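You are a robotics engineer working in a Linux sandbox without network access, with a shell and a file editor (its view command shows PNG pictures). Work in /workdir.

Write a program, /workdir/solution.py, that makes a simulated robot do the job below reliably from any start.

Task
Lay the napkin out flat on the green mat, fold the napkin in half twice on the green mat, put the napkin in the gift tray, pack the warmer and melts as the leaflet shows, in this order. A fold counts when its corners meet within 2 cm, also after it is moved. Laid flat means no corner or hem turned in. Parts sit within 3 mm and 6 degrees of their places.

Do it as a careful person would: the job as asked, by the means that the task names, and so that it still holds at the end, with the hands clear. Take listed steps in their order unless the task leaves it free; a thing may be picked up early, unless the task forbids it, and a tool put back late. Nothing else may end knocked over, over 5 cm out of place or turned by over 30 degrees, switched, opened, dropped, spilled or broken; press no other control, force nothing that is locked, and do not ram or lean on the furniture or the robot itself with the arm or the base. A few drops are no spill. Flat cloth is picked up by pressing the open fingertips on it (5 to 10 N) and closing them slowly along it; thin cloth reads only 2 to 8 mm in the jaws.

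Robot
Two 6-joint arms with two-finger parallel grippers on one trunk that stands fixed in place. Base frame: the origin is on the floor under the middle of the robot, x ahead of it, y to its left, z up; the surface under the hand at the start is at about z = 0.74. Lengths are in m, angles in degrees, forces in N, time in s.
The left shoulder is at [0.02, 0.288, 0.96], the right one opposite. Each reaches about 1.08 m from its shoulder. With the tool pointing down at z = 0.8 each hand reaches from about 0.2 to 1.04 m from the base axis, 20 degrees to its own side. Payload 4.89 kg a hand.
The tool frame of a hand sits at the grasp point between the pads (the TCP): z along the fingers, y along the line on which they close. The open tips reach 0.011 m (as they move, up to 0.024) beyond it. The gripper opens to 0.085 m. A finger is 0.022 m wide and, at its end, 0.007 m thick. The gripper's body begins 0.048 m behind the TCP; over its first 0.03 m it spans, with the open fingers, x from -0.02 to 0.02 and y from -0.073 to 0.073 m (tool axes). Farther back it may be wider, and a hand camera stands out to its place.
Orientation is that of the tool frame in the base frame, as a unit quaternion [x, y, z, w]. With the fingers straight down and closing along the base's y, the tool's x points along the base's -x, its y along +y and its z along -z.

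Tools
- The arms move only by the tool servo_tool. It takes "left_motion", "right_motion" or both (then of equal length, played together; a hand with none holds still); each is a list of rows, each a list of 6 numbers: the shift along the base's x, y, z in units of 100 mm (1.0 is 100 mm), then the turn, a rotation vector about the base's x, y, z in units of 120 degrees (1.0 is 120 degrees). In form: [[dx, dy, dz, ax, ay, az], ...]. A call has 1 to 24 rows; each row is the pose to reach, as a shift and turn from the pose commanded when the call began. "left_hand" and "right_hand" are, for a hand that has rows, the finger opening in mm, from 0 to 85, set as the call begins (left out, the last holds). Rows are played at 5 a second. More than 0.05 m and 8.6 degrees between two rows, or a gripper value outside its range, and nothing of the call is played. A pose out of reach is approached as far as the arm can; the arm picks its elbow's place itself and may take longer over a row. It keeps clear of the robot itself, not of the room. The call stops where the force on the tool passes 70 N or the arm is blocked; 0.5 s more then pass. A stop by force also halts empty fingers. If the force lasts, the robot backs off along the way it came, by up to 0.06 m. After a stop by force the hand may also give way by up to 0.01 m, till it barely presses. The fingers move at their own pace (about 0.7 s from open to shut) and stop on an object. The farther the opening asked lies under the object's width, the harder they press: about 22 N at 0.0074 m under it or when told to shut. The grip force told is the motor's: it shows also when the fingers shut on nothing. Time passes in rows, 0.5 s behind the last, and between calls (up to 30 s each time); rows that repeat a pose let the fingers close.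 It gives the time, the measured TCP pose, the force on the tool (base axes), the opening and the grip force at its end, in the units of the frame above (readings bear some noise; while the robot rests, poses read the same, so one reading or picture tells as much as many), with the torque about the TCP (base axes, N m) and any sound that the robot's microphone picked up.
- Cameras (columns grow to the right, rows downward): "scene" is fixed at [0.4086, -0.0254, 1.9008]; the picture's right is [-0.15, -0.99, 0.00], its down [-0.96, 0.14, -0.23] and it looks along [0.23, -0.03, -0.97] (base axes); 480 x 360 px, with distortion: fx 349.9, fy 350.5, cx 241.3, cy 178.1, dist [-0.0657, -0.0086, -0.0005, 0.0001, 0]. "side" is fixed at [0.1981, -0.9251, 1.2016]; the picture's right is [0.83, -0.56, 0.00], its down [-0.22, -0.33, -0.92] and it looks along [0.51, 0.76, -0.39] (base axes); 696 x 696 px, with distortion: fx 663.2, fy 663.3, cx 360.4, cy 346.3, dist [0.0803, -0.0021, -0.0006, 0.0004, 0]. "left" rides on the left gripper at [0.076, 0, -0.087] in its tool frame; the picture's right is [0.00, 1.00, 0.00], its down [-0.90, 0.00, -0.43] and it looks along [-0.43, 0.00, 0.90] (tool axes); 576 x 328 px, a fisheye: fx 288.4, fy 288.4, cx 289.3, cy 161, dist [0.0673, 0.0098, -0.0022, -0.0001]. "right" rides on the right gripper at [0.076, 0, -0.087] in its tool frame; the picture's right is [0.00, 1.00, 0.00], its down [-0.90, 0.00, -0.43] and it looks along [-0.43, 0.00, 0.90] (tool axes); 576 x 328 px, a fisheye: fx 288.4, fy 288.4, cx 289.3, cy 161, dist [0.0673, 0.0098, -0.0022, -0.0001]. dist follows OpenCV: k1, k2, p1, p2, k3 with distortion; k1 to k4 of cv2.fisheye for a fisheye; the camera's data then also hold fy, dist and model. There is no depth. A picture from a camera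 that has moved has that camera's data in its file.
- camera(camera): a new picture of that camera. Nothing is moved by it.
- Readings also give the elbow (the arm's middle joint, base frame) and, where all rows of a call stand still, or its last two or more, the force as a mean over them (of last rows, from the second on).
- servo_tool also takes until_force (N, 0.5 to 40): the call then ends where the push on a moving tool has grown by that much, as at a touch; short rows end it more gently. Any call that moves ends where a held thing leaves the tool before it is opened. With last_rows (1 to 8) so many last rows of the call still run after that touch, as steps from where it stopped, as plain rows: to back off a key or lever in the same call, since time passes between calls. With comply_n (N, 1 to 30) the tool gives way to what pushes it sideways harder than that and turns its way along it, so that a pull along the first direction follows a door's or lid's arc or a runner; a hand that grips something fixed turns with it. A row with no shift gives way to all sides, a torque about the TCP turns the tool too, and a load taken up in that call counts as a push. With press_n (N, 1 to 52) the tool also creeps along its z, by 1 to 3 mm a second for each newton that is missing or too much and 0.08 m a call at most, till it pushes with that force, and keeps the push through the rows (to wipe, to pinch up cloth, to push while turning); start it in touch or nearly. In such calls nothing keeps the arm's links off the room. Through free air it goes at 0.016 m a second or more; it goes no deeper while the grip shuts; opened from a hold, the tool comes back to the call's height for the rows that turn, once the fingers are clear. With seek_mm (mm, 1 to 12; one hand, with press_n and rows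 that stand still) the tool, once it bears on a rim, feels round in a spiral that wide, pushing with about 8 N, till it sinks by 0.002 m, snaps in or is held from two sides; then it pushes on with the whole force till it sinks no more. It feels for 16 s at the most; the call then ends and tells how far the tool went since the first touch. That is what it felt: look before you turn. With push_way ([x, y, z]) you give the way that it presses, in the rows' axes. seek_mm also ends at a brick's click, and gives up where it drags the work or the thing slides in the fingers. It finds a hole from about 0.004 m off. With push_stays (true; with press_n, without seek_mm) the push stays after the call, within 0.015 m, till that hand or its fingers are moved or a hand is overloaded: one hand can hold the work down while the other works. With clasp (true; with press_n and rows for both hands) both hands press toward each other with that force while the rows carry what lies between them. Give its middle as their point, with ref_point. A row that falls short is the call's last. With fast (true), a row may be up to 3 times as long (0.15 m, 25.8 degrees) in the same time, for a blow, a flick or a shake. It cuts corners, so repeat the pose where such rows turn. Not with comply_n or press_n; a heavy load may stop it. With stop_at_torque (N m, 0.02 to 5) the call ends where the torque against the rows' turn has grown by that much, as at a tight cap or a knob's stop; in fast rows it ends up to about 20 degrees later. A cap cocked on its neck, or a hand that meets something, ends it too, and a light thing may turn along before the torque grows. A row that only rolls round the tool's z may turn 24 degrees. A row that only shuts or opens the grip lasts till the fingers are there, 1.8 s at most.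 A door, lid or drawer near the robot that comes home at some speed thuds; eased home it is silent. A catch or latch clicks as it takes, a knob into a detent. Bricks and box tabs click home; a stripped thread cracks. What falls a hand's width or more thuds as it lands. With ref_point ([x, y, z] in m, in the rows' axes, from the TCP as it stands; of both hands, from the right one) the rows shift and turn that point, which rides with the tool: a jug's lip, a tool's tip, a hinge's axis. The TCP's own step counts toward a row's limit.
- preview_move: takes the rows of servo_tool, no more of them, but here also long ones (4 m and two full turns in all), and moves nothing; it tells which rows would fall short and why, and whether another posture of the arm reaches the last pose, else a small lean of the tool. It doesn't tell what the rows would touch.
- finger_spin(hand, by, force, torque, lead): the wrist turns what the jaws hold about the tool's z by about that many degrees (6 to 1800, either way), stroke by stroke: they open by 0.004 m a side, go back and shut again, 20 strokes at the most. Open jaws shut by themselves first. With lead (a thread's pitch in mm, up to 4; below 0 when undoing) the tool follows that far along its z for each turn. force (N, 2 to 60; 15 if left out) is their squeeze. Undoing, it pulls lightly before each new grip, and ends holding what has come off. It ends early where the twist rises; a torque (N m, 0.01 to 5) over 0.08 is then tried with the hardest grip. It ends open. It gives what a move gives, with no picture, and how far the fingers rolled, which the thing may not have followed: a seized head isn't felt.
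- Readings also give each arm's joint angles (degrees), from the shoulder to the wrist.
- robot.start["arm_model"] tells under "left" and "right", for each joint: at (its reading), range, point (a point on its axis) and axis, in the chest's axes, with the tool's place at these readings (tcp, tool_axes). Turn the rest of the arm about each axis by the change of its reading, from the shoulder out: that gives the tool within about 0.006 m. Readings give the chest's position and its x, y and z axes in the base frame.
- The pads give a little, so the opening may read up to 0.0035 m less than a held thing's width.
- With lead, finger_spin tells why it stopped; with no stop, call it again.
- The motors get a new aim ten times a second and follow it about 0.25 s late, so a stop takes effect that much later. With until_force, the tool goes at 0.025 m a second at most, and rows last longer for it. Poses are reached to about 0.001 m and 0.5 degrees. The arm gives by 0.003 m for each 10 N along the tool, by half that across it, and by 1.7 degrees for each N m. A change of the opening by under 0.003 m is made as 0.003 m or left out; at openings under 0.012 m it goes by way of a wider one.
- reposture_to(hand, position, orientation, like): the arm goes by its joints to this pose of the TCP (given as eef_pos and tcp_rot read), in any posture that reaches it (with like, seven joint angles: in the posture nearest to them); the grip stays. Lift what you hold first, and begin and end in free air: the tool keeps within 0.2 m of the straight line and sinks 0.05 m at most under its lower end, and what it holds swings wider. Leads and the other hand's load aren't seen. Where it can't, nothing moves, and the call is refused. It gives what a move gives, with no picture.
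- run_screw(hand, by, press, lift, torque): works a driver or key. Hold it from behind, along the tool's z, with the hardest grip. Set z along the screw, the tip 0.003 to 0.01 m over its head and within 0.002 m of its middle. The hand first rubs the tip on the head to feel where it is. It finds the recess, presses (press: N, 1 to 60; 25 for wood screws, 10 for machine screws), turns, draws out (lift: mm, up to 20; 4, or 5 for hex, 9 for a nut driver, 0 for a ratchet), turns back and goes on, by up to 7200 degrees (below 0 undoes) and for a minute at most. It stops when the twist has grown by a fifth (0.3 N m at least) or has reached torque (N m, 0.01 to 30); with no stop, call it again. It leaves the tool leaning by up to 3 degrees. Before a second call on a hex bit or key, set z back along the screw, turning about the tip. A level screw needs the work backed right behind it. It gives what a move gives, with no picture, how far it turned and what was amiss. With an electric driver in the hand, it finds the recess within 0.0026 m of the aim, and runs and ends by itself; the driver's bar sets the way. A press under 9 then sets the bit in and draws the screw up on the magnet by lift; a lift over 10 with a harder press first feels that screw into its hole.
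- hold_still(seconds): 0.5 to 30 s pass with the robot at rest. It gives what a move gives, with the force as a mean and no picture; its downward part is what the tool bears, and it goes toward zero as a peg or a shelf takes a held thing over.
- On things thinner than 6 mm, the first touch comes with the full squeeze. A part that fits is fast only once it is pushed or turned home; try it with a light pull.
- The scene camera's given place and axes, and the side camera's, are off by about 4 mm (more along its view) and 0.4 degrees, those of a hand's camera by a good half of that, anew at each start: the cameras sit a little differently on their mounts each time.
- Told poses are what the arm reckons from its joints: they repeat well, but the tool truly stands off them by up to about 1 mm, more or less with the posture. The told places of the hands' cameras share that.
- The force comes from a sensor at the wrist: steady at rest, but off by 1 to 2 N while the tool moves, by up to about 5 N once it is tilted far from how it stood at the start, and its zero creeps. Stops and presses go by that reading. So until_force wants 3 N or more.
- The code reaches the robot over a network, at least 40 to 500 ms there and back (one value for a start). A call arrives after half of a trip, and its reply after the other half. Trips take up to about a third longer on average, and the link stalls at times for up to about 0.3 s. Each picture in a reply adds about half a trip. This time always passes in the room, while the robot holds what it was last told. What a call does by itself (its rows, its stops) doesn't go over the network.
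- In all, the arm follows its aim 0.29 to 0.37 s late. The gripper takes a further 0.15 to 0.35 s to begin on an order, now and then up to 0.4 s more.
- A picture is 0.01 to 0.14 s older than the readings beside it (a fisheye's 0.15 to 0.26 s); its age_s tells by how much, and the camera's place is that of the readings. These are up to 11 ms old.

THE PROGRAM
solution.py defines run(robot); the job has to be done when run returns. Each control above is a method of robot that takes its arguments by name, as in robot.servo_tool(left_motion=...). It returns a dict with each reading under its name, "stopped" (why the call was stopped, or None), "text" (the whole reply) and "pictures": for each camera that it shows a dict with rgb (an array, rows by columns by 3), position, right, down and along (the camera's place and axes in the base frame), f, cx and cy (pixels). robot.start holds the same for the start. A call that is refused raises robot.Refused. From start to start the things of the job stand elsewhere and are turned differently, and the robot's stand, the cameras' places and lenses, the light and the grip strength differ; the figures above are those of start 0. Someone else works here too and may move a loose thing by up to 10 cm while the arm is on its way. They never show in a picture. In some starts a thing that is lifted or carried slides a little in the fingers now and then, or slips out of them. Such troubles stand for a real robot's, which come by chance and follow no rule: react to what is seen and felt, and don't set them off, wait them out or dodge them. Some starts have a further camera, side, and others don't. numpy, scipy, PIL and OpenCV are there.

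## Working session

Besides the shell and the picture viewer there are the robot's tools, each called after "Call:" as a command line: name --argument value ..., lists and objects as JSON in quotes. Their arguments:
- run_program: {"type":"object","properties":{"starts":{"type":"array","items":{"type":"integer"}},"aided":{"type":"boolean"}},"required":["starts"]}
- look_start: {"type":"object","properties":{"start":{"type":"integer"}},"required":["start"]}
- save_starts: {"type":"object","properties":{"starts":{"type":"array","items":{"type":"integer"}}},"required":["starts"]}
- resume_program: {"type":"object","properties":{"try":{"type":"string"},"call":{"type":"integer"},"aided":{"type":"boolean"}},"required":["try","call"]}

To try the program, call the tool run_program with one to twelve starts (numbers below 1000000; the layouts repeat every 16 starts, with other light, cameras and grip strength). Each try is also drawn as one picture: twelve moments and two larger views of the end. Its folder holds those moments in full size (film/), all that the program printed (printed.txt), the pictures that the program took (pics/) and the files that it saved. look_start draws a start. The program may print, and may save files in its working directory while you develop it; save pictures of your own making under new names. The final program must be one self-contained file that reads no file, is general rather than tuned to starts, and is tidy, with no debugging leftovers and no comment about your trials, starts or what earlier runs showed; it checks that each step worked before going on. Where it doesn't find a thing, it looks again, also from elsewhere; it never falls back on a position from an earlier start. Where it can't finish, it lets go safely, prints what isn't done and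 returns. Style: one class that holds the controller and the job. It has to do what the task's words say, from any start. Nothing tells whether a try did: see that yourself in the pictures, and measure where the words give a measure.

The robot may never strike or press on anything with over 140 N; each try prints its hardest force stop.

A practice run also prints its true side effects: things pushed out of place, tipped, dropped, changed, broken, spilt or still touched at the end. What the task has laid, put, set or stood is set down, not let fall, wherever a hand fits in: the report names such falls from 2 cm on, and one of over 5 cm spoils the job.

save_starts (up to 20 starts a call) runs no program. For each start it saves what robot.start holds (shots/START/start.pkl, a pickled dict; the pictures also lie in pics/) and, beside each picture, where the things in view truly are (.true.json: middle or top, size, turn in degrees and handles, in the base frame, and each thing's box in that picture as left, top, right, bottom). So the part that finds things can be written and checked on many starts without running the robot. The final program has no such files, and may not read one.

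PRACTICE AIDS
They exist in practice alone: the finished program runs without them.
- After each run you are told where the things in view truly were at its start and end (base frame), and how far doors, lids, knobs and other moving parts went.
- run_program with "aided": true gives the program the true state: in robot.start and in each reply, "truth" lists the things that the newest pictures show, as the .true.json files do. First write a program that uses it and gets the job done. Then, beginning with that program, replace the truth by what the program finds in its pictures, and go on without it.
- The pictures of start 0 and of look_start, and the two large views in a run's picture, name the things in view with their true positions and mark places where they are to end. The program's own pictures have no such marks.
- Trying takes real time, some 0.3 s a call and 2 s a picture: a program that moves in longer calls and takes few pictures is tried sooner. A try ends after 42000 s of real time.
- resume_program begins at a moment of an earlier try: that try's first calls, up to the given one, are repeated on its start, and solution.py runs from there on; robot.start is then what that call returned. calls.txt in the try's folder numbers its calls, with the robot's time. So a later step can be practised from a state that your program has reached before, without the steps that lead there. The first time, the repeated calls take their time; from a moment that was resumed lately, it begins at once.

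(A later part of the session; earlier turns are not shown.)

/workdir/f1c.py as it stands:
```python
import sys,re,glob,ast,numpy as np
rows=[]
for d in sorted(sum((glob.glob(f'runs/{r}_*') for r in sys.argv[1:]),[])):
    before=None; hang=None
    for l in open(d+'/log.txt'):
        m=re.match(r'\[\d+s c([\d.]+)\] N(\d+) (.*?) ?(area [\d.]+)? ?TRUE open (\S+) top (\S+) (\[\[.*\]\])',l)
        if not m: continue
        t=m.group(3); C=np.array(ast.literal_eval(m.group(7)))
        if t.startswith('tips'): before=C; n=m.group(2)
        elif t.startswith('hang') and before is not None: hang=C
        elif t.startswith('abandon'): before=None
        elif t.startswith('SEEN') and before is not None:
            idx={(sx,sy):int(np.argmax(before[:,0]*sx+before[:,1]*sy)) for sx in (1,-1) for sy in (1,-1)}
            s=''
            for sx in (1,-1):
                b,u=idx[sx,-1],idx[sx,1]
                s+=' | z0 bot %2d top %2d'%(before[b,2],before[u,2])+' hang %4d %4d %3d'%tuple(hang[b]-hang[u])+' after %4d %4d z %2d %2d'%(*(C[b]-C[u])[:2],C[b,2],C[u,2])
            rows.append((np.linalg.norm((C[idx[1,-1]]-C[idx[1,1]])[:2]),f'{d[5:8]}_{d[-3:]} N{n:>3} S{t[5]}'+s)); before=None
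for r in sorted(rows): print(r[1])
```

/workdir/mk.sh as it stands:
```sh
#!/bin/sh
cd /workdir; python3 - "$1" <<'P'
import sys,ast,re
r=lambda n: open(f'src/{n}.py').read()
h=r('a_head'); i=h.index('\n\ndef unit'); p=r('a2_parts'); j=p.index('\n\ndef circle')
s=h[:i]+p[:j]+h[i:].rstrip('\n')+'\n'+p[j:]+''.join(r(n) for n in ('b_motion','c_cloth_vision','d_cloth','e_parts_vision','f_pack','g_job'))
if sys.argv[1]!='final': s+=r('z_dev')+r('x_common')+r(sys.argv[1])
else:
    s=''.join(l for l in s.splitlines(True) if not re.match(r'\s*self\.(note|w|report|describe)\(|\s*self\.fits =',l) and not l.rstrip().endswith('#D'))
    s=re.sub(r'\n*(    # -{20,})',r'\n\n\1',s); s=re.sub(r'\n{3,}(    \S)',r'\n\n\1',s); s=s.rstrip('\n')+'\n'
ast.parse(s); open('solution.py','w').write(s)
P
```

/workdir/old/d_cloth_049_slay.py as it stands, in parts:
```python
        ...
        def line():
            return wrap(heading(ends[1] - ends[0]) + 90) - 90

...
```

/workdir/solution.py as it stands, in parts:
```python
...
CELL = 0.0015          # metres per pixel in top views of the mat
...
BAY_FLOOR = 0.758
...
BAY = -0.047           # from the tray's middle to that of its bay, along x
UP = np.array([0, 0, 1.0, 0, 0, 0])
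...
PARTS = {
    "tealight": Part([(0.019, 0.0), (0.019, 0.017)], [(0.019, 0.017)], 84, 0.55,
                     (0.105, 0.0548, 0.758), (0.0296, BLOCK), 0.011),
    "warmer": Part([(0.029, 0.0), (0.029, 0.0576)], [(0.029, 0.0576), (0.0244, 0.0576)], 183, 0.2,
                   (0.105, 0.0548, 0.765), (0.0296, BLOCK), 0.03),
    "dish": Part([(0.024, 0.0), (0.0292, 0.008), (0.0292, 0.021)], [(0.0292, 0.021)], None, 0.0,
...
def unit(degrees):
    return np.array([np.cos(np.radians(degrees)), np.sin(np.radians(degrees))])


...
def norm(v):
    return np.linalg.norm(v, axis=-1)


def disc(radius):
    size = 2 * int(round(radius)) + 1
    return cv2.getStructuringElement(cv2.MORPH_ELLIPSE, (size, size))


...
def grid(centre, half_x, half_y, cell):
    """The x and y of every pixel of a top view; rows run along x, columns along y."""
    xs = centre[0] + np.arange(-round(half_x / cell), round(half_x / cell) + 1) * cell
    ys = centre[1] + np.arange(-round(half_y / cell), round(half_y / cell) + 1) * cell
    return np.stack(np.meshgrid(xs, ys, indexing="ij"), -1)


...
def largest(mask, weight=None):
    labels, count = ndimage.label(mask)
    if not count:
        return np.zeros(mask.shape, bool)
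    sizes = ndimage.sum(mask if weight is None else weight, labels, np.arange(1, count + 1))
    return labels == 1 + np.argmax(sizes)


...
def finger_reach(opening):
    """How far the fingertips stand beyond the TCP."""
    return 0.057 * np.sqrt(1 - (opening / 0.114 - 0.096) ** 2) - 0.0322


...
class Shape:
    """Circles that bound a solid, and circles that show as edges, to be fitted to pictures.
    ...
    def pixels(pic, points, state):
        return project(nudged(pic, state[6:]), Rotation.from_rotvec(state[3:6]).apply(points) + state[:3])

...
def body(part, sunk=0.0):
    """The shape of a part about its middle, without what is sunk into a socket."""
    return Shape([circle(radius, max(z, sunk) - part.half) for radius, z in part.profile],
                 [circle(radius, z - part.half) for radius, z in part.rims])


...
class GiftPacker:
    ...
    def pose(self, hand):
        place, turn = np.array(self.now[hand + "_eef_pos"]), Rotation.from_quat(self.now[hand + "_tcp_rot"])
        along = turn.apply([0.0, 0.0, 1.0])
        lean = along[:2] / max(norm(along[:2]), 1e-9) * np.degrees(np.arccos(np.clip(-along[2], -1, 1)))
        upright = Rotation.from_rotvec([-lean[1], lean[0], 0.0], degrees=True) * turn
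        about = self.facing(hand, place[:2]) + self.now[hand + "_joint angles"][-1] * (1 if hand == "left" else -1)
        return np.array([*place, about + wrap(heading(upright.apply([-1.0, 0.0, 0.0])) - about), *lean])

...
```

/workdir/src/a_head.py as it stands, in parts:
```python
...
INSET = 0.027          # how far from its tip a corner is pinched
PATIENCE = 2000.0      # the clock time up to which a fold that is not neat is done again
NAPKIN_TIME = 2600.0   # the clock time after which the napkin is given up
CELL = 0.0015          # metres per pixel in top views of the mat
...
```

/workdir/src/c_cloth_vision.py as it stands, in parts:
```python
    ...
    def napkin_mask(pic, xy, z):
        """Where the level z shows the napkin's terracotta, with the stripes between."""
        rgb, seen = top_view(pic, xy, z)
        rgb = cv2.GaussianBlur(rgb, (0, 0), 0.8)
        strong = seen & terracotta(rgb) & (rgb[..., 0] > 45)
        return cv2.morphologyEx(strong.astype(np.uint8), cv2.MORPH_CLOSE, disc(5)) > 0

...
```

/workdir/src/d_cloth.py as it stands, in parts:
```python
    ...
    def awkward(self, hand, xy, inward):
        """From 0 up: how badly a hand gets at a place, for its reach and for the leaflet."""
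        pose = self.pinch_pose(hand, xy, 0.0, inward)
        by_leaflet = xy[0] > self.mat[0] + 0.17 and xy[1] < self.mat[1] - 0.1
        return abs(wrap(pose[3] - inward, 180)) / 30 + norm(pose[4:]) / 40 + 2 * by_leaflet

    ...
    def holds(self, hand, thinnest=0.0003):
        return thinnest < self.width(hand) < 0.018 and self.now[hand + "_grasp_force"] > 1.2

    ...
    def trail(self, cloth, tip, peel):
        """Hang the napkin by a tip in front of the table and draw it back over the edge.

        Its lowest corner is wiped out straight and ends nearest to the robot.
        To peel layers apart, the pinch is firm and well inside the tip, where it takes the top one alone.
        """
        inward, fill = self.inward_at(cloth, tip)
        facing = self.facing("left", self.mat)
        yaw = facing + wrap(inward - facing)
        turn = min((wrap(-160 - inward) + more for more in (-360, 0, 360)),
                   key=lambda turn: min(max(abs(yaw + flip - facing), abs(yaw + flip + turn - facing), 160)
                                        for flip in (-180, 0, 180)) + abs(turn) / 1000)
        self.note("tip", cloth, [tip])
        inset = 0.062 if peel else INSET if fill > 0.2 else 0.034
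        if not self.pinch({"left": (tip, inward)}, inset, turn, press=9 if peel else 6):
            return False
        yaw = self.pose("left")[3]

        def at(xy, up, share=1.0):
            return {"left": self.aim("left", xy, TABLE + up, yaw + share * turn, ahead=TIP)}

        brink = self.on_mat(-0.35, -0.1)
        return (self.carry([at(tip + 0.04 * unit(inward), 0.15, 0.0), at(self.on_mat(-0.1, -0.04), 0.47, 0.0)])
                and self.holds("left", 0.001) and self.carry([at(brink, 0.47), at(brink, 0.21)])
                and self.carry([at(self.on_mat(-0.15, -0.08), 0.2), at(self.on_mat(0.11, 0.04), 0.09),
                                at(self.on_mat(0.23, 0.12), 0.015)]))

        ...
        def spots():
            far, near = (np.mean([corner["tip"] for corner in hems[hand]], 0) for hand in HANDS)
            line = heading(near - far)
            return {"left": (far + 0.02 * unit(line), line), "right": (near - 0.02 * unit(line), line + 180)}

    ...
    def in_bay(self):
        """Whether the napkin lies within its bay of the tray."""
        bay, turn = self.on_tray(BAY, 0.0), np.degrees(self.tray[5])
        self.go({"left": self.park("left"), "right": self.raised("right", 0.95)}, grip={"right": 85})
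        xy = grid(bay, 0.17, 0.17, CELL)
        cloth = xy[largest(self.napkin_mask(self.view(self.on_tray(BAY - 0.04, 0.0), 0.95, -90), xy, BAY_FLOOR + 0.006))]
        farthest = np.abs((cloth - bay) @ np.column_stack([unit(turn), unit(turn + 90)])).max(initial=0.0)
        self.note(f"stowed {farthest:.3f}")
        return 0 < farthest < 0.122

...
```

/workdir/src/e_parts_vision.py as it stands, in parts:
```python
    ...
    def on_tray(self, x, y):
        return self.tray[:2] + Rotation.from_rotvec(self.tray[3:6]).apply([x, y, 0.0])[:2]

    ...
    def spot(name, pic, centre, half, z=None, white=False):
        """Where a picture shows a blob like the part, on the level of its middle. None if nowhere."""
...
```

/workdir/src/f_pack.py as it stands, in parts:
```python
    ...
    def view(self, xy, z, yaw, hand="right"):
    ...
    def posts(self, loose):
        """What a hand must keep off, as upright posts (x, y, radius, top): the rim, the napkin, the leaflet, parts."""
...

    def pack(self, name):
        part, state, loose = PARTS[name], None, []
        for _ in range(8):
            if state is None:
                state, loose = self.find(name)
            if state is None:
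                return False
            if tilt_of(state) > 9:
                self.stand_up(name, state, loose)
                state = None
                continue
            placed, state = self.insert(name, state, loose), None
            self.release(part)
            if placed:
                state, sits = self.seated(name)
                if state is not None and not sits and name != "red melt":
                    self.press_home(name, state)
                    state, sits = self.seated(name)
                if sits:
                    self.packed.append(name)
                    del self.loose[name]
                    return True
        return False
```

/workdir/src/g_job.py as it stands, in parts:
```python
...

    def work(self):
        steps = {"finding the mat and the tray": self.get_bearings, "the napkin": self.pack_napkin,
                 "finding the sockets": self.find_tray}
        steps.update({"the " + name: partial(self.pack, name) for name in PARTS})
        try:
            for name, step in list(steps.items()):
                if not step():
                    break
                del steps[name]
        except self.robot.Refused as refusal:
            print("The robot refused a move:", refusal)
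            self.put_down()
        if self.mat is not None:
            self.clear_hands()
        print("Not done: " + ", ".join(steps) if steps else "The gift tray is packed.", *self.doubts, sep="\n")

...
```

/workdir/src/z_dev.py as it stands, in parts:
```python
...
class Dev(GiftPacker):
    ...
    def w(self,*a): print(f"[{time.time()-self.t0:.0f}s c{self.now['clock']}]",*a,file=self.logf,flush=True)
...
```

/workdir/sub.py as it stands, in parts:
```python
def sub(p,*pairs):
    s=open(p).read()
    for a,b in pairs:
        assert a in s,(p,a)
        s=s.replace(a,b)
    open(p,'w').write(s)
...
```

```bash
cd /workdir; cat > wp.py <<'E'
import sys,re,glob,numpy as np
rows=[]
for d in sorted(sum((glob.glob(f'runs/{r}_*') for r in sys.argv[1:]),[])):
    L=open(d+'/log.txt').read().split('\n')
    for i,l in enumerate(L):
        if re.search(r'N\d+ tip (area|$| )',l):
            seq=[]; out='?'
            for k in L[i+1:i+40]:
                m=re.search(r"servo_tool (\{.*?\}) (.*?)\|l \[([^\]]*)\].* w([\d.]+) g([\d.-]+)",k.split('|r')[0])
                if m:
                    if "'left_hand': 0.0" in m.group(1): seq=[(float(m.group(4)),float(m.group(5)),0)]
                    elif seq and 'left_hand' not in m.group(1): seq.append((float(m.group(4)),float(m.group(5)),'STOP' in m.group(2)))
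                    elif seq: seq=seq
                n=re.search(r'N\d+ (trail L=\S+|abandon).*top (\S+)',k)
                if n: out=n.group(1)+(' FLOOR' if float(n.group(2))<.5 else ''); break
            if len(seq)>1: rows.append((seq[0][0],seq[1][0],d[5:8]+'_'+d[-3:],' '.join('%.1f/%2.0f%s'%(w*1000,g,'!' if s else '') for w,g,s in seq),out))
print(len(rows))
for r in sorted(rows):
    if r[0]<.0019 or r[1]<.0018 or 'aband' in r[4]: print(*r[2:])
import collections; print(sorted(collections.Counter((r[0],r[1]) for r in rows).items()))
E
python3 wp.py 055 056 057 060 061
```

```text
249
060_107 1.2/ 1 1.2/ 1 36.0/ 0 abandon
057_119 1.3/29 1.3/29 0.3/29 0.0/23! abandon FLOOR
061_114 1.5/26 35.7/ 0 abandon
056_117 1.6/16 1.6/16 1.6/16 1.6/16 1.6/16 trail L=0.294p
056_117 1.6/44 1.6/44 1.6/44 1.6/44 trail L=0.402p
056_121 1.6/30 1.6/30 1.6/30 1.6/30 1.6/30 trail L=0.419
061_113 1.7/30 1.1/29 0.0/24! abandon FLOOR
056_122 1.7/10 1.7/ 9 1.7/ 9 1.7/10 1.7/10 trail L=0.235p
057_123 1.7/41 1.7/41 1.7/41 1.7/41 1.7/41 trail L=0.402
061_118 1.7/22 1.7/22 1.7/22 1.7/23 trail L=0.434
061_123 1.7/41 1.7/41 1.7/41 1.7/40 1.7/41 trail L=0.405
061_123 1.7/41 1.7/41 1.7/41 1.7/41 trail L=0.406
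056_117 1.9/12 1.6/12 1.6/11 1.6/11 trail L=0.307p
056_119 1.9/ 6 1.6/ 6 1.6/ 5 1.6/ 6 trail L=0.412
061_121 2.0/11 1.6/10 1.6/10 1.6/10 1.6/10 trail L=0.361p
057_122 2.0/ 6 1.7/ 6 1.7/ 5 1.7/ 6 1.7/ 5 trail L=0.416
061_114 2.8/ 7 1.5/ 4 1.5/ 4 1.5/ 4 trail L=0.372
060_103 2.9/ 5 1.6/42 1.6/42 1.6/42 trail L=0.404
056_117 3.2/ 8 1.6/44 1.6/44 1.6/44 1.6/44 trail L=0.324p
057_116 4.4/ 2 4.4/ 2 0.0/16! abandon
056_117 6.7/24 1.6/44 1.6/44 1.6/44 1.6/44 trail L=0.303p
056_122 7.6/ 5 7.6/ 5 0.0/34! abandon
061_118 8.4/16 7.7/14 0.0/18! abandon
[((0.0012, 0.0012), 1), ((0.0013, 0.0013), 1), ((0.0015, 0.0357), 1), ((0.0016, 0.0016), 3), ((0.0017, 0.0011), 1), ((0.0017, 0.0017), 5), ((0.0019, 0.0016), 2), ((0.0019, 0.0019), 26), ((0.002, 0.0016), 1), ((0.002, 0.0017), 1), ((0.002, 0.002), 33), ((0.0021, 0.0021), 6), ((0.0022, 0.0019), 1), ((0.0022, 0.0022), 5), ((0.0023, 0.0023), 9), ((0.0024, 0.0019), 6), ((0.0024, 0.002), 1), ((0.0024, 0.0021), 1), ((0.0024, 0.0024), 34), ((0.0025, 0.0019), 3), ((0.0025, 0.0025), 7), ((0.0026, 0.0026), 1), ((0.0027, 0.0024), 2), ((0.0027, 0.0027), 4), ((0.0028, 0.0015), 1), ((0.0028, 0.002), 1), ((0.0028, 0.0024), 4), ((0.0028, 0.0028), 10), ((0.0029, 0.0016), 1), ((0.0029, 0.0029), 6), ((0.003, 0.003), 2), ((0.0031, 0.0031), 1), ((0.0032, 0.0016), 1), ((0.0032, 0.0028), 2), ((0.0032, 0.0032), 10), ((0.0035, 0.0026), 1), ((0.0036, 0.002), 1), ((0.0036, 0.0027), 1), ((0.0036, 0.0031), 2), ((0.0036, 0.0032), 5), ((0.0036, 0.0036), 3), ((0.0037, 0.0033), 1), ((0.0037, 0.0037), 2), ((0.0039, 0.0031), 1), ((0.0039, 0.0032), 1), ((0.004, 0.0019), 1), ((0.004, 0.0036), 1), ((0.004, 0.004), 2), ((0.0041, 0.0033), 1), ((0.0044, 0.0032), 1), ((0.0044, 0.0044), 1), ((0.0045, 0.004), 1), ((0.0048, 0.0045), 1), ((0.0048, 0.0048), 1), ((0.0056, 0.0024), 1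), ((0.0056, 0.0053), 1), ((0.0059, 0.002), 1), ((0.0064, 0.002), 1), ((0.0064, 0.006), 1), ((0.0065, 0.0019), 2), ((0.0067, 0.0016), 1), ((0.0068, 0.0027), 1), ((0.0068, 0.0036), 1), ((0.0069, 0.0021), 1), ((0.0072, 0.002), 1), ((0.0072, 0.0028), 1), ((0.0072, 0.0072), 1), ((0.0076, 0.0076), 1), ((0.0078, 0.007), 1), ((0.0079, 0.0036), 1), ((0.0079, 0.0076), 1), ((0.0081, 0.003), 1), ((0.0081, 0.0076), 1), ((0.0084, 0.0077), 1), ((0.0092, 0.0025), 1), ((0.0096, 0.0096), 1), ((0.0101, 0.0101), 1), ((0.0104, 0.01), 1), ((0.0108, 0.0103), 1), ((0.0109, 0.0104), 1)]
```

```bash
cd /workdir; python3 f1c.py 061 | cut -c1-200; grep -h "SEEN" runs/061_start1{16,17,21,22,23,14}/log.txt | grep -A1 "SEEN [01]" | sed 's/TRUE open//' | cut -c1-200
```

```text
061_119 N 25 S1 | z0 bot  1 top  6 hang   -5   -7  -2 after   -3   -3 z  7  9 | z0 bot  1 top  3 hang   -6  -14  -1 after   -7   -6 z  6  4
061_116 N 27 SN | z0 bot  3 top  2 hang   -4    0   2 after   -3   -4 z  3  5 | z0 bot  1 top  1 hang  -11    9  -2 after   -9  -10 z 13  4
061_122 N  9 S1 | z0 bot  1 top  4 hang   -2  -15  -1 after   -1   -5 z  5  7 | z0 bot  1 top  1 hang   -5    0   6 after   -4   -5 z  1  1
061_120 N 11 S1 | z0 bot 11 top  9 hang    2  -23  -1 after    4   -5 z  1  9 | z0 bot 12 top  1 hang    3   -6   3 after    1   -7 z  1  1
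061_121 N 26 SN | z0 bot  1 top  1 hang  -11   -7   0 after   -6   -4 z  1  2 | z0 bot  1 top  2 hang   -5   -3  -1 after   -7   -7 z  2  6
061_123 N 33 SN | z0 bot  4 top  5 hang   -6   -8   4 after   -6   -5 z  1  7 | z0 bot  9 top  1 hang  -13  -10   0 after  -14   -8 z  1  5
061_114 N 16 S1 | z0 bot  5 top  2 hang    1   -9   4 after    1   -8 z  1  4 | z0 bot  4 top  1 hang    0  -18   0 after    0   -5 z  1  2
061_120 N 59 S1 | z0 bot  7 top  4 hang    1  -21   1 after    2   -8 z  1  3 | z0 bot  6 top  8 hang   13   -4   2 after    9  -10 z 16 20
061_121 N 39 S1 | z0 bot  1 top 10 hang   -4  -17   3 after   -7   -5 z  1  9 | z0 bot 10 top  3 hang    0  -25   1 after   -3   -8 z  1  7
061_118 N 15 S1 | z0 bot  6 top  2 hang   -5   -3   2 after   -4   -8 z  1  1 | z0 bot  1 top  8 hang   -4    2  -8 after   -7    4 z  7 13
061_124 N 11 S1 | z0 bot  9 top 11 hang  -13  -16   2 after   -7   -6 z  1  7 | z0 bot  7 top  1 hang   -9  -13  -5 after   -9   -2 z  1  1
061_115 N 50 S1 | z0 bot  1 top  6 hang    2   -5   5 after    5   -8 z  9 13 | z0 bot  6 top 18 hang   -3  -24 -11 after   -3    5 z  3 20
061_114 N 55 S1 | z0 bot  6 top 10 hang   10   -7   1 after    9   -5 z  2 10 | z0 bot  4 top  7 hang    9   -8   1 after    4   -7 z  1  7
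061_117 N 28 S1 | z0 bot  4 top 16 hang   10  -25  -5 after   10   -3 z  6 18 | z0 bot  2 top  2 hang    2  -16  -2 after    0   -3 z  5  6
061_122 N 48 SN | z0 bot  1 top  5 hang    7  -13   1 after    7   -8 z  8  6 | z0 bot  1 top  7 hang   11   -2 -14 after   11   10 z 14  7
061_115 N  9 S1 | z0 bot  2 top  1 hang    8   -2   2 after    9   -7 z  1  1 | z0 bot  1 top 16 hang    9  -19  -4 after    1    0 z  2 17
061_117 N 16 SN | z0 bot  4 top  2 hang   34  -10  16 after   26  -13 z  2  9 | z0 bot  2 top  2 hang   10   -5  -9 after    6    2 z  1  3
061_116 N 11 SN | z0 bot  2 top  1 hang  -15  -24  12 after   -2  -33 z  1  1 | z0 bot 13 top  1 hang   -6  -12  23 after   -4  -26 z  1  1
[742s c215.1] N10 SEEN 0 0.4 0.3 0.2 0.3 [321 332 327 326] 0.008 area 0.1096  0.96 top 0.753 [[-208, -118, 13], [122, -125, 2], [120, 206, 1], [-210, 202, 1]]
[853s c245.3] N13 SEEN None 0.5 0.2 0.3 0.2 [173 333 177 331] 0.007 area 0.0612  0.53 top 0.75 [[-186, 6, 1], [150, -27, 1], [152, 6, 1], [-182, 32, 1]]
--
[2107s c505.2] N26 SEEN 0 0.2 0.4 0.5 0.2 [330 330 330 332] 0.007 area 0.1116  0.97 top 0.749 [[-176, -179, 1], [-180, 151, 1], [153, 161, 2], [156, -171, 3]]
[2256s c537.3] N29 SEEN None 0.6 0.3 0.1 0.3 [167 342 165 329] 0.013 area 0.0584  0.51 top 0.753 [[-195, 14, 13], [-186, 24, 4], [140, 22, 5], [137, 18, 3]]
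--
[1036s c256.4] N12 SEEN 0 0.3 0.3 0.6 0.1 [336 332 321 322] 0.011 area 0.1100  0.96 top 0.758 [[111, 216, 2], [-211, 192, 14], [-196, -140, 1], [130, -107, 15]]
[1233s c305.6] N15 SEEN 0 0.2 0.3 0.2 0.6 [333 336 320 319] 0.010 area 0.1093  0.95 top 0.759 [[-170, 174, 2], [-178, -156, 2], [157, -163, 4], [131, 160, 2]]
[1388s c336.4] N18 SEEN None 0.2 0.3 0.4 0.5 [165 329 154 341] 0.013 area 0.0575  0.5 top 0.76 [[-192, 18, 3], [-186, 20, 1], [150, -2, 2], [124, 11, 9]]
--
[2175s c511.4] N27 SEEN 0 0.2 0.5 0.2 0.5 [330 336 330 332] 0.010 area 0.1111  0.97 top 0.756 [[-172, 174, 2], [-174, -156, 2], [162, -158, 4], [149, 168, 16]]
[2313s c540.4] N30 SEEN 1 0.3 0.1 0.5 0.3 [167 333 157 338] 0.009 area 0.0581  0.5 top 0.758 [[-188, 25, 6], [-188, 22, 5], [147, -1, 6], [137, 2, 18]]
[2566s c586.2] N40 SEEN 2 0.6 0.3 0.1 0.4 [170 170 161 168] 0.008 area 0.0302  0.26 top 0.772 [[184, -11, 13], [180, -11, 16], [184, -11, 1], [178, -6, 12]]
--
[2025s c450.9] N25 SEEN 0 0.4 0.3 0.7 0.2 [323 323 324 322] 0.009 area 0.1084  0.96 top 0.752 [[116, 195, 1], [-211, 177, 2], [-199, -148, 1], [128, -133, 1]]
[2141s c475.5] N28 SEEN None 0.6 0.2 0.7 0.2 [156 329 166 335] 0.011 area 0.0562  0.49 top 0.753 [[158, -10, 2], [-171, 18, 6], [-178, 11, 2], [152, -14, 1]]
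[2803s c600.1] N35 SEEN 0 0.7 0.2 0.1 0.3 [324 323 327 320] 0.007 area 0.1079  0.94 top 0.752 [[113, -166, 10], [-214, -155, 1], [-208, 168, 12], [117, 167, 2]]
[2915s c640.5] N38 SEEN 0 0.3 0.5 0.5 0.2 [328 325 324 332] 0.009 area 0.1093  0.97 top 0.75 [[150, 162, 10], [161, -162, 1], [-167, -182, 10], [-184, 144, 3]]
[2993s c666.3] N41 SEEN 1 0.8 0.4 0.2 0.1 [159 338 167 332] 0.006 area 0.0574  0.5 top 0.754 [[140, 21, 9], [133, 16, 1], [-198, 11, 1], [-195, 19, 7]]
[3223s c707.9] N51 SEEN 2 0.4 0.2 0.2 0.1 [170 170 161 167] 0.004 area 0.0291  0.26 top 0.77 [[169, 19, 7], [161, 15, 1], [147, 14, 30], [169, 17, 7]]
--
[667s c179.1] N8 SEEN 0 0.2 0.4 0.3 0.3 [321 332 329 329] 0.008 area 0.1093  0.95 top 0.754 [[151, -159, 1], [158, 171, 4], [-170, 180, 1], [-180, -131, 1]]
[769s c210.0] N11 SEEN 1 0.2 0.5 0.2 0.2 [167 339 168 333] 0.006 area 0.0578  0.5 top 0.753 [[138, 47, 5], [139, 52, 7], [-191, 53, 1], [-195, 48, 1]]
[995s c253.5] N21 SEEN 2 0.6 0.3 0.4 0.4 [169 168 166 167] 0.006 area 0.0298  0.26 top 0.753 [[153, 46, 4], [157, 50, 5], [155, 46, 11], [152, 47, 11]]
--
[2307s c530.8] N47 SEEN 0 0.2 0.4 0.3 0.4 [329 330 329 329] 0.006 area 0.1102  0.97 top 0.749 [[151, -163, 1], [162, 167, 5], [-167, 174, 7], [-180, -154, 1]]
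[2435s c559.8] N50 SEEN None 0.9 0.2 0.3 0.4 [153 338 167 337] 0.013 area 0.0581  0.51 top 0.754 [[134, 45, 8], [127, 53, 6], [-207, 29, 7], [-196, 39, 14]]
--
[1240s c302.3] N15 SEEN 0 0.2 0.5 0.3 0.1 [317 327 329 320] 0.010 area 0.1078  0.94 top 0.758 [[102, 202, 2], [-221, 184, 1], [-207, -136, 1], [115, -122, 18]]
[1431s c348.6] N18 SEEN None 0.3 0.2 0.5 1.5 [332 333 315 330] 0.016 area 0.1116  0.98 top 0.756 [[-181, 168, 3], [-181, -167, 1], [153, -163, 1], [137, 156, 16]]
--
[1911s c462.6] N24 SEEN 0 0.4 0.2 1.1 0.3 [324 327 326 321] 0.010 area 0.1083  0.95 top 0.756 [[111, 196, 4], [-213, 183, 11], [-212, -141, 1], [112, -123, 16]]
[2444s c571.8] N30 SEEN None 1.4 0.2 0.4 1.2 [320 329 229 316] 0.021 area 0.0869  0.77 top 0.758 [[122, -143, 1], [-214, -154, 4], [-220, 167, 5], [48, 1, 10]]
[2629s c614.1] N32 SEEN 0 0.5 0.2 0.5 0.1 [324 327 330 331] 0.007 area 0.1101  0.97 top 0.749 [[148, 165, 5], [151, -167, 4], [-178, -181, 9], [-181, 147, 1]]
[2754s c644.3] N35 SEEN None 0.8 0.3 0.3 0.1 [155 341 167 341] 0.012 area 0.0579  0.5 top 0.754 [[141, 53, 7], [135, 48, 1], [-201, 39, 1], [-187, 47, 5]]
--
[1115s c286.5] N15 SEEN 0 0.2 0.2 0.5 0.3 [332 330 329 327] 0.006 area 0.1102  0.98 top 0.747 [[-181, 168, 1], [-179, -166, 4], [154, -162, 5], [152, 170, 2]]
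[1245s c313.5] N18 SEEN 1 0.2 0.3 0.2 0.4 [164 342 164 330] 0.004 area 0.0568  0.5 top 0.753 [[-190, 54, 2], [-190, 49, 1], [144, 41, 1], [143, 49, 4]]
[1514s c362.4] N28 SEEN 2 0.2 0.1 0.2 1.1 [168 165 161 164] 0.008 area 0.0290  0.26 top 0.758 [[161, 52, 3], [157, 51, 15], [153, 49, 1], [153, 58, 1]]
--
[2770s c645.6] N54 SEEN 0 0.2 0.2 0.1 0.1 [329 320 330 328] 0.005 area 0.1085  0.96 top 0.75 [[109, -168, 6], [118, 162, 10], [-210, 181, 7], [-221, -146, 4]]
[2858s c675.0] N57 SEEN 1 0.2 0.3 0.2 0.6 [162 342 167 330] 0.006 area 0.0574  0.51 top 0.753 [[144, 45, 2], [135, 50, 10], [-195, 52, 7], [-191, 45, 1]]
[3032s c716.6] N67 SEEN None 0.5 0.1 0.4 0.4 [166 136 166 134] 0.010 area 0.0243  0.22 top 0.771 [[199, 37, 2], [194, 43, 3], [149, 61, 22], [140, 43, 16]]
```

```bash
cd /workdir; python3 - <<'E'
from sub import sub
sub('src/d_cloth.py',('self.holds("left", 0.001) and','self.holds("left", 0.0014) and'))
sub('src/a_head.py',('PATIENCE = 2000.0','PATIENCE = 2600.0'),('NAPKIN_TIME = 2600.0','NAPKIN_TIME = 3100.0'))
E
./mk.sh final; cp solution.py /tmp/before_wrap.py; awk 'length>120 {print FILENAME": "$0}' src/a_head.py src/a2_parts.py src/b_motion.py src/c_cloth_vision.py src/d_cloth.py src/e_parts_vision.py src/f_pack.py src/g_job.py | grep -v "self.note\|self.report"
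```

```text
src/a2_parts.py:     return Shape([], [circle(*PARTS[name].mouth, *PARTS[name].seat[:2]) for name in names if PARTS[name].mouth[1] == BLOCK])
src/c_cloth_vision.py:             edges = [local[(np.abs(local[:, 1 - k] - 0.026) < 0.016) & (np.abs(local[:, k]) < within), k] for k in (0, 1)]
src/c_cloth_vision.py:         mask = cv2.morphologyEx(cv2.morphologyEx(np.uint8(dyed | stripes), cv2.MORPH_CLOSE, disc(8)), cv2.MORPH_OPEN, disc(4))
src/c_cloth_vision.py:                 flap += (plain[line[:, axis], line[:, 1 - axis]] & (depth > 0.05) & (np.hypot(depth, along) < 0.135)).sum()
src/d_cloth.py:         yaws = {hand: self.pose(hand)[3] + wrap(inward - self.pose(hand)[3], 180) for hand, (_, inward) in spots.items()}
src/d_cloth.py:             return fill + 0.1 * self.awkward("left", point, inward) + 0.3 * sum(norm(point - old) < 0.04 for old in self.tips_tried)
src/d_cloth.py:                     + abs(sides[first] - NAPKIN) / 0.03 + (3.0, 0.0, 1.0, 1.5)[first] + 0.7 * self.hems_tried.count(first)
src/d_cloth.py:             hems[hand] = [seen and self.corner_near(seen, corner["tip"], corner["inward"], 0.025) for corner in hems[hand]]
src/d_cloth.py:         cloth = xy[largest(self.napkin_mask(self.view(self.on_tray(BAY - 0.04, 0.0), 0.95, -90), xy, BAY_FLOOR + 0.006))]
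src/d_cloth.py:         above, upon = (self.fingers("right", spot, BAY_FLOOR - TABLE + up, turn - 125, opening=0.03) for up in (0.05, 0.004))
src/e_parts_vision.py:             off = np.array([(Shape.pixels(pic, solid, turned) @ ways).max(0) for pic in pics]).T - np.transpose(outlines)
src/f_pack.py:         pics = [self.view(self.on_tray(x, y), z, yaw, hand) for x, y, z, yaw in (stands if first else [(0.09, 0.0, 0.9, 0)])]
src/f_pack.py:         spread = [0.01, 0.01, 0, 0, 0, 0.05 * (len(shape.rims) > 1)] + first * [0.003, 0.003, 0.003, 0.005, 0.005, 0.005]
src/f_pack.py:                 spots += [(other, self.spot(other, pic, state[:2], (0.11, 0.11))) for pic in pics for other in self.loose]
src/f_pack.py:         self.move(pose + max(self.pose("right")[2] - pose[2], above) * UP, pose + above * UP, opening=2 * part.radius + 0.014)
src/f_pack.py:         pose = self.roomiest([self.gripping(part, state, yaw, -first * unit(way), 0.007) for yaw, (first, _) in plans.items()],
src/f_pack.py:         goals = [self.gripping(part, [*xy, BOARD + part.half + 0.005], pose[3], plans[pose[3]][1] * unit(way), 0.007) for xy in spots]
src/f_pack.py:         cv2.fillConvexPoly(pic["free"], cv2.convexHull(Shape.pixels(pic, 1.08 * body(part).solid, held).astype(np.int32)), 0)
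src/f_pack.py:         origin = self.roomiest([self.gripping(part, level, yaw) for yaw in range(-100, 101, 10)], 2 * part.radius + 0.014, posts)
src/f_pack.py:         pose = self.roomiest([self.gripping(part, seat, yaw) for yaw in range(-100, 101, 5)], 2 * part.radius + 0.005, posts)
src/f_pack.py:         pics = [self.view(seat[:2], max(seat[2] + part.half + 0.07, 0.875 * ("dish" in self.packed)), yaw) for yaw in (-20, 60)]
src/f_pack.py:         if share < 0.45 or self.spot(name, pics[0], seat[:2], (0.015, 0.015), seat[2]) is None and part.hue not in (None, 183):
src/f_pack.py:         pose = self.roomiest([self.placed(state[:2], top, yaw, (0, 0), finger_reach(opening)) for yaw in range(-100, 101, 10)],
```

```bash
cd /workdir; python3 - <<'E'
from sub import sub
def w(p,*pairs): sub('src/'+p+'.py',*[(a+' '+b,a+'\n'+' '*n+b) for a,b,n in pairs])
w('a2_parts',('*PARTS[name].seat[:2])','for name in names if',22))
w('c_cloth_vision',('(np.abs(local[:, k]) < within), k]','for k in (0, 1)]',21),
  ('(plain[line[:, axis], line[:, 1 - axis]]','& (depth > 0.05)',25))
sub('src/c_cloth_vision.py',('''        mask = cv2.morphologyEx(cv2.morphologyEx(np.uint8(dyed | stripes), cv2.MORPH_CLOSE, disc(8)), cv2.MORPH_OPEN, disc(4))
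''','''        mask = cv2.morphologyEx(np.uint8(dyed | stripes), cv2.MORPH_CLOSE, disc(8))
        mask = cv2.morphologyEx(mask, cv2.MORPH_OPEN, disc(4))
'''))
w('d_cloth',('self.pose(hand)[3], 180)','for hand, (_, inward) in spots.items()}',16),
  ('(3.0, 0.0, 1.0, 1.5)[first]','+ 0.7 * self.hems_tried',20),
  ('corner["inward"], 0.025)','for corner in hems[hand]]',26),
  ('turn - 125, opening=0.03)','for up in (0.05, 0.004))',23))
sub('src/d_cloth.py',('''            return fill + 0.1 * self.awkward("left", point, inward) + 0.3 * sum(norm(point - old) < 0.04 for old in self.tips_tried)
''','''            tried = sum(norm(point - old) < 0.04 for old in self.tips_tried)
            return fill + 0.1 * self.awkward("left", point, inward) + 0.3 * tried
'''),
('''        xy = grid(bay, 0.17, 0.17, CELL)
        cloth = xy[largest(self.napkin_mask(self.view(self.on_tray(BAY - 0.04, 0.0), 0.95, -90), xy, BAY_FLOOR + 0.006))]
''','''        pic, xy = self.view(self.on_tray(BAY - 0.04, 0.0), 0.95, -90), grid(bay, 0.17, 0.17, CELL)
        cloth = xy[largest(self.napkin_mask(pic, xy, BAY_FLOOR + 0.006))]
'''))
sub('src/e_parts_vision.py',('''            off = np.array([(Shape.pixels(pic, solid, turned) @ ways).max(0) for pic in pics]).T - np.transpose(outlines)
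''','''            off = (np.array([(Shape.pixels(pic, solid, turned) @ ways).max(0) for pic in pics]) - outlines).T
'''))
w('f_pack',('z, yaw, hand)','for x, y, z, yaw in (stands',16),
  ('state[:2], (0.11, 0.11)))','for pic in pics for other',26),
  ('pose + above * UP,','opening=2 * part.radius + 0.014)',18),
  ('plans[pose[3]][1] * unit(way), 0.007)','for xy in spots]',17),
  ('level, yaw) for yaw in range(-100, 101, 10)],','2 * part.radius',31),
  ('seat, yaw) for yaw in range(-100, 101, 5)],','2 * part.radius',29),
  ('("dish" in self.packed)), yaw)','for yaw in (-20, 60)]',16))
sub('src/f_pack.py',
('first * [0.003, 0.003, 0.003, 0.005, 0.005, 0.005]','first * (3 * [0.003] + 3 * [0.005])'),
('''0.007) for yaw, (first, _) in plans.items()],
                             2 * part.radius + 0.014, posts)''','''0.007)
                              for yaw, (first, _) in plans.items()], 2 * part.radius + 0.014, posts)'''),
('''        cv2.fillConvexPoly(pic["free"], cv2.convexHull(Shape.pixels(pic, 1.08 * body(part).solid, held).astype(np.int32)), 0)
''','''        hidden = Shape.pixels(pic, 1.08 * body(part).solid, held)
        cv2.fillConvexPoly(pic["free"], cv2.convexHull(hidden.astype(np.int32)), 0)
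'''),
('''        if share < 0.45 or self.spot(name, pics[0], seat[:2], (0.015, 0.015), seat[2]) is None and part.hue not in (None, 183):
''','''        pale = name in ("warmer", "dish")
        if share < 0.45 or not pale and self.spot(name, pics[0], seat[:2], (0.015, 0.015), seat[2]) is None:
'''),
('''finger_reach(opening)) for yaw in range(-100, 101, 10)],
                             opening, self.posts([]))''','''finger_reach(opening))
                              for yaw in range(-100, 101, 10)], opening, self.posts([]))'''),
('''    def pack(self, name):
''','''    def pack(self, name):
        """Find a part, put it in its seat and check it there; start over where it slips or sits badly."""
'''))
sub('src/g_job.py',('''    def work(self):
''','''    def work(self):
        """Do the steps in their order, up to the first that fails, and leave the hands clear."""
'''))
E
./mk.sh final; python3 lint.py | head -4; python3 - <<'E'
import ast,difflib
a,b=(ast.unparse(ast.parse(open(f).read())).splitlines() for f in ('/tmp/before_wrap.py','/workdir/solution.py'))
for l in difflib.unified_diff(a,b,n=0,lineterm=''):
    if l[0] in '+-': print(l[:170])
E
cat t10.py t11.py | cut -c1-200 | head -60
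```

```text
undefined attrs {'profile'}
1651 lines; >120: 0 max 120
['WRIST_TURN = 173.0     # how far a hand turns either way from the plane of its arm', 'ARM_ROOM = 0.245       # how near a hand may come to the axis of its arm', 'TIP = 0.023            # how far nearly shut fingertips reach beyond the TCP', 'INSET = 0.027          # how far from its tip a corner is pinched', 'PATIENCE = 2600.0      # the clock time up to which a fold that is not neat is done again', 'NAPKIN_TIME = 3100.0   # the clock time after which the napkin is given up', 'CELL = 0.0015          # metres per pixel in top views of the mat', 'FINE = 0.0005          # the same in close views of the folded napkin', 'HEM_HELD = 0.033       # how far short of the far hem the fingers land in the second fold', 'FOLD_HELD = 0.062      # how much of the last fold is in the jaws on the way to the tray', "BLOCK = 0.772          # the top of the tray's socket block", "BAY = -0.047           # from the tray's middle to that of its bay, along x", "# profile and rims: circles (radius, height); hue and vivid: see likeness; seat: from the tray's middle;", "# mouth: the circle (radius, z) that the part goes into; hold: the fingertips' height on the part.", '            print("The robot refused a move:", refusal)', '        print("Not done: " + ", ".join(steps) if steps else "The gift tray is packed.", *self.doubts, sep="\\n")']
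--- 
+++ 
-        mask = cv2.morphologyEx(cv2.morphologyEx(np.uint8(dyed | stripes), cv2.MORPH_CLOSE, disc(8)), cv2.MORPH_OPEN, disc(4))
+        mask = cv2.morphologyEx(np.uint8(dyed | stripes), cv2.MORPH_CLOSE, disc(8))
+        mask = cv2.morphologyEx(mask, cv2.MORPH_OPEN, disc(4))
-            return fill + 0.1 * self.awkward('left', point, inward) + 0.3 * sum((norm(point - old) < 0.04 for old in self.tips_tried))
+            tried = sum((norm(point - old) < 0.04 for old in self.tips_tried))
+            return fill + 0.1 * self.awkward('left', point, inward) + 0.3 * tried
-        xy = grid(bay, 0.17, 0.17, CELL)
-        cloth = xy[largest(self.napkin_mask(self.view(self.on_tray(BAY - 0.04, 0.0), 0.95, -90), xy, BAY_FLOOR + 0.006))]
+        pic, xy = (self.view(self.on_tray(BAY - 0.04, 0.0), 0.95, -90), grid(bay, 0.17, 0.17, CELL))
+        cloth = xy[largest(self.napkin_mask(pic, xy, BAY_FLOOR + 0.006))]
-            off = np.array([(Shape.pixels(pic, solid, turned) @ ways).max(0) for pic in pics]).T - np.transpose(outlines)
+            off = (np.array([(Shape.pixels(pic, solid, turned) @ ways).max(0) for pic in pics]) - outlines).T
-        spread = [0.01, 0.01, 0, 0, 0, 0.05 * (len(shape.rims) > 1)] + first * [0.003, 0.003, 0.003, 0.005, 0.005, 0.005]
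+        spread = [0.01, 0.01, 0, 0, 0, 0.05 * (len(shape.rims) > 1)] + first * (3 * [0.003] + 3 * [0.005])
-        cv2.fillConvexPoly(pic['free'], cv2.convexHull(Shape.pixels(pic, 1.08 * body(part).solid, held).astype(np.int32)), 0)
+        hidden = Shape.pixels(pic, 1.08 * body(part).solid, held)
+        cv2.fillConvexPoly(pic['free'], cv2.convexHull(hidden.astype(np.int32)), 0)
-        if share < 0.45 or (self.spot(name, pics[0], seat[:2], (0.015, 0.015), seat[2]) is None and part.hue not in (None, 183)):
+        pale = name in ('warmer', 'dish')
+        if share < 0.45 or (not pale and self.spot(name, pics[0], seat[:2], (0.015, 0.015), seat[2]) is None):
+        """Find a part, put it in its seat and check it there; start over where it slips or sits badly."""
+        """Do the steps in their order, up to the first that fails, and leave the hands clear."""
import sys,os,numpy as np,fake,importlib.util
sp=importlib.util.spec_from_file_location('s','/workdir/solution.py'); S=importlib.util.module_from_spec(sp); sp.loader.exec_module(S)
os.makedirs('/tmp/f',exist_ok=True); os.chdir('/tmp/f')
M=np.array([.648,.148]); u=S.unit
FLAT=[[-.21,.18],[-.21,-.15],[.12,-.15],[.12,.18]]; HALF=[[-.19,.05],[-.19,-.112],[.145,-.112],[.145,.05]]
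for j in map(int,sys.argv[1:]):
    os.chdir('/workdir'); f=fake.Fake(8,None); os.chdir('/tmp/f'); o=f.servo_tool
    def st(o=o,**a):
        n=o(**a)
        for h in S.HANDS:
            if h+'_hand' in a: n[h+'_grasp_force']=20*(a[h+'_hand']<1)
        return n
    f.servo_tool=st
    c=S.Dev(f); c.mat=M; c.fits=[]; c.LAND=0.014; c.PASSES=[(0.006,0.0),(0.016,0.012)]
    Q=[[-.02,.05],[-.02,-.112],[.145,-.112],[.145,.05]]
    def poly():
        L=open('log.txt').read()
        if ' brushed' in L: return Q
        if ' swept' in L: return [[-.05,.05],[-.05,-.112],[.145,-.112],[.145,.05]]
        return HALF if ' tips' in L else FLAT
    f.pics=lambda s,cam: fake.render(s,cam,poly(),M)
    c.tray=S.state_at([*c.on_mat(-0.066,-0.355),0.0]); c.find_tray=lambda: True; c.keep=lambda s: print('tray',s); c.stagger_in_tray=(lambda o: lambda: (o(),0.5)[1])(c.stagger_in_tray)
    cl=c.see_cloth(c.survey()); print("spread",c.spread(cl)); f.pics=lambda s,cam: fake.render(s,cam,[[-.195,-.275],[-.195,-.44],[-.03,-.44],[-.03,-.275]],M); print("fetch",c.fetch()); os.system("cut 
    os.system("grep -E 'VAR| N[0-9]|SHORT' log.txt | sed 's/TRUE.*//' | cut -c1-190")
import sys,os,numpy as np,fake,importlib.util
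sp=importlib.util.spec_from_file_location('s','/workdir/solution.py'); S=importlib.util.module_from_spec(sp); sp.loader.exec_module(S)
M=np.array([.648,.148]); HALF=[[-.19,.05],[-.19,-.112],[.145,-.112],[.145,.05]]
for j in (113,114,116):
    os.chdir('/workdir'); f=fake.Fake(8,None); os.makedirs(f'/tmp/f/start{j}',exist_ok=True); os.chdir(f'/tmp/f/start{j}')
    f.pics=lambda s,cam: fake.render(s,cam,HALF,M)
    def gb(c): c.mat=M; c.tray=S.state_at([*c.on_mat(-0.066,-0.355),0.0]); return True
    S.Dev.get_bearings=gb; S.Dev.true=lambda c,n: dict(lies_open=1,top_z=0,own_corners=[[.8,.2,.775]]*4)
    S.Dev.corner_in_tray=lambda c,a: np.array([c.on_tray(S.BAY-0.08,0.08),c.on_tray(S.BAY-0.08,0.072)])
    def pn(c):
        cl=c.see_cloth(c.survey()); c.turn_over(cl); c.go({'left':c.park('left')}); c.even_out()
    S.Dev.pack_napkin=pn; S.run(f)
    os.system("grep -E 'VAR| N[0-9]|SHORT' log.txt | sed 's/TRUE.*//' | cut -c1-100 | tr '\n' ' '; echo")
os.system("tail -22 /tmp/f/start113/log.txt | cut -c1-170")
```

```bash
cd /workdir && ./mk.sh final && python3 lint.py; python3 -c "import solution; print('ok')"; wc -l solution.py; grep -n "truth\|PATIENCE\|NAPKIN_TIME" solution.py; cp solution.py final_v1.py
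```

```text
undefined attrs {'profile'}
1651 lines; >120: 0 max 120
['WRIST_TURN = 173.0     # how far a hand turns either way from the plane of its arm', 'ARM_ROOM = 0.245       # how near a hand may come to the axis of its arm', 'TIP = 0.023            # how far nearly shut fingertips reach beyond the TCP', 'INSET = 0.027          # how far from its tip a corner is pinched', 'PATIENCE = 2600.0      # the clock time up to which a fold that is not neat is done again', 'NAPKIN_TIME = 3100.0   # the clock time after which the napkin is given up', 'CELL = 0.0015          # metres per pixel in top views of the mat', 'FINE = 0.0005          # the same in close views of the folded napkin', 'HEM_HELD = 0.033       # how far short of the far hem the fingers land in the second fold', 'FOLD_HELD = 0.062      # how much of the last fold is in the jaws on the way to the tray', "BLOCK = 0.772          # the top of the tray's socket block", "BAY = -0.047           # from the tray's middle to that of its bay, along x", "# profile and rims: circles (radius, height); hue and vivid: see likeness; seat: from the tray's middle;", "# mouth: the circle (radius, z) that the part goes into; hold: the fingertips' height on the part.", '            print("The robot refused a move:", refusal)', '        print("Not done: " + ", ".join(steps) if steps else "The gift tray is packed.", *self.doubts, sep="\\n")']
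ok
1651 solution.py
21:PATIENCE = 2600.0      # the clock time up to which a fold that is not neat is done again
22:NAPKIN_TIME = 3100.0   # the clock time after which the napkin is given up
1580:        return np.interp(self.now["clock"] / PATIENCE, [0.5, 0.95, 1.0], [1.0, 1.15, 2.5])
1595:        while self.now["clock"] < NAPKIN_TIME:
```

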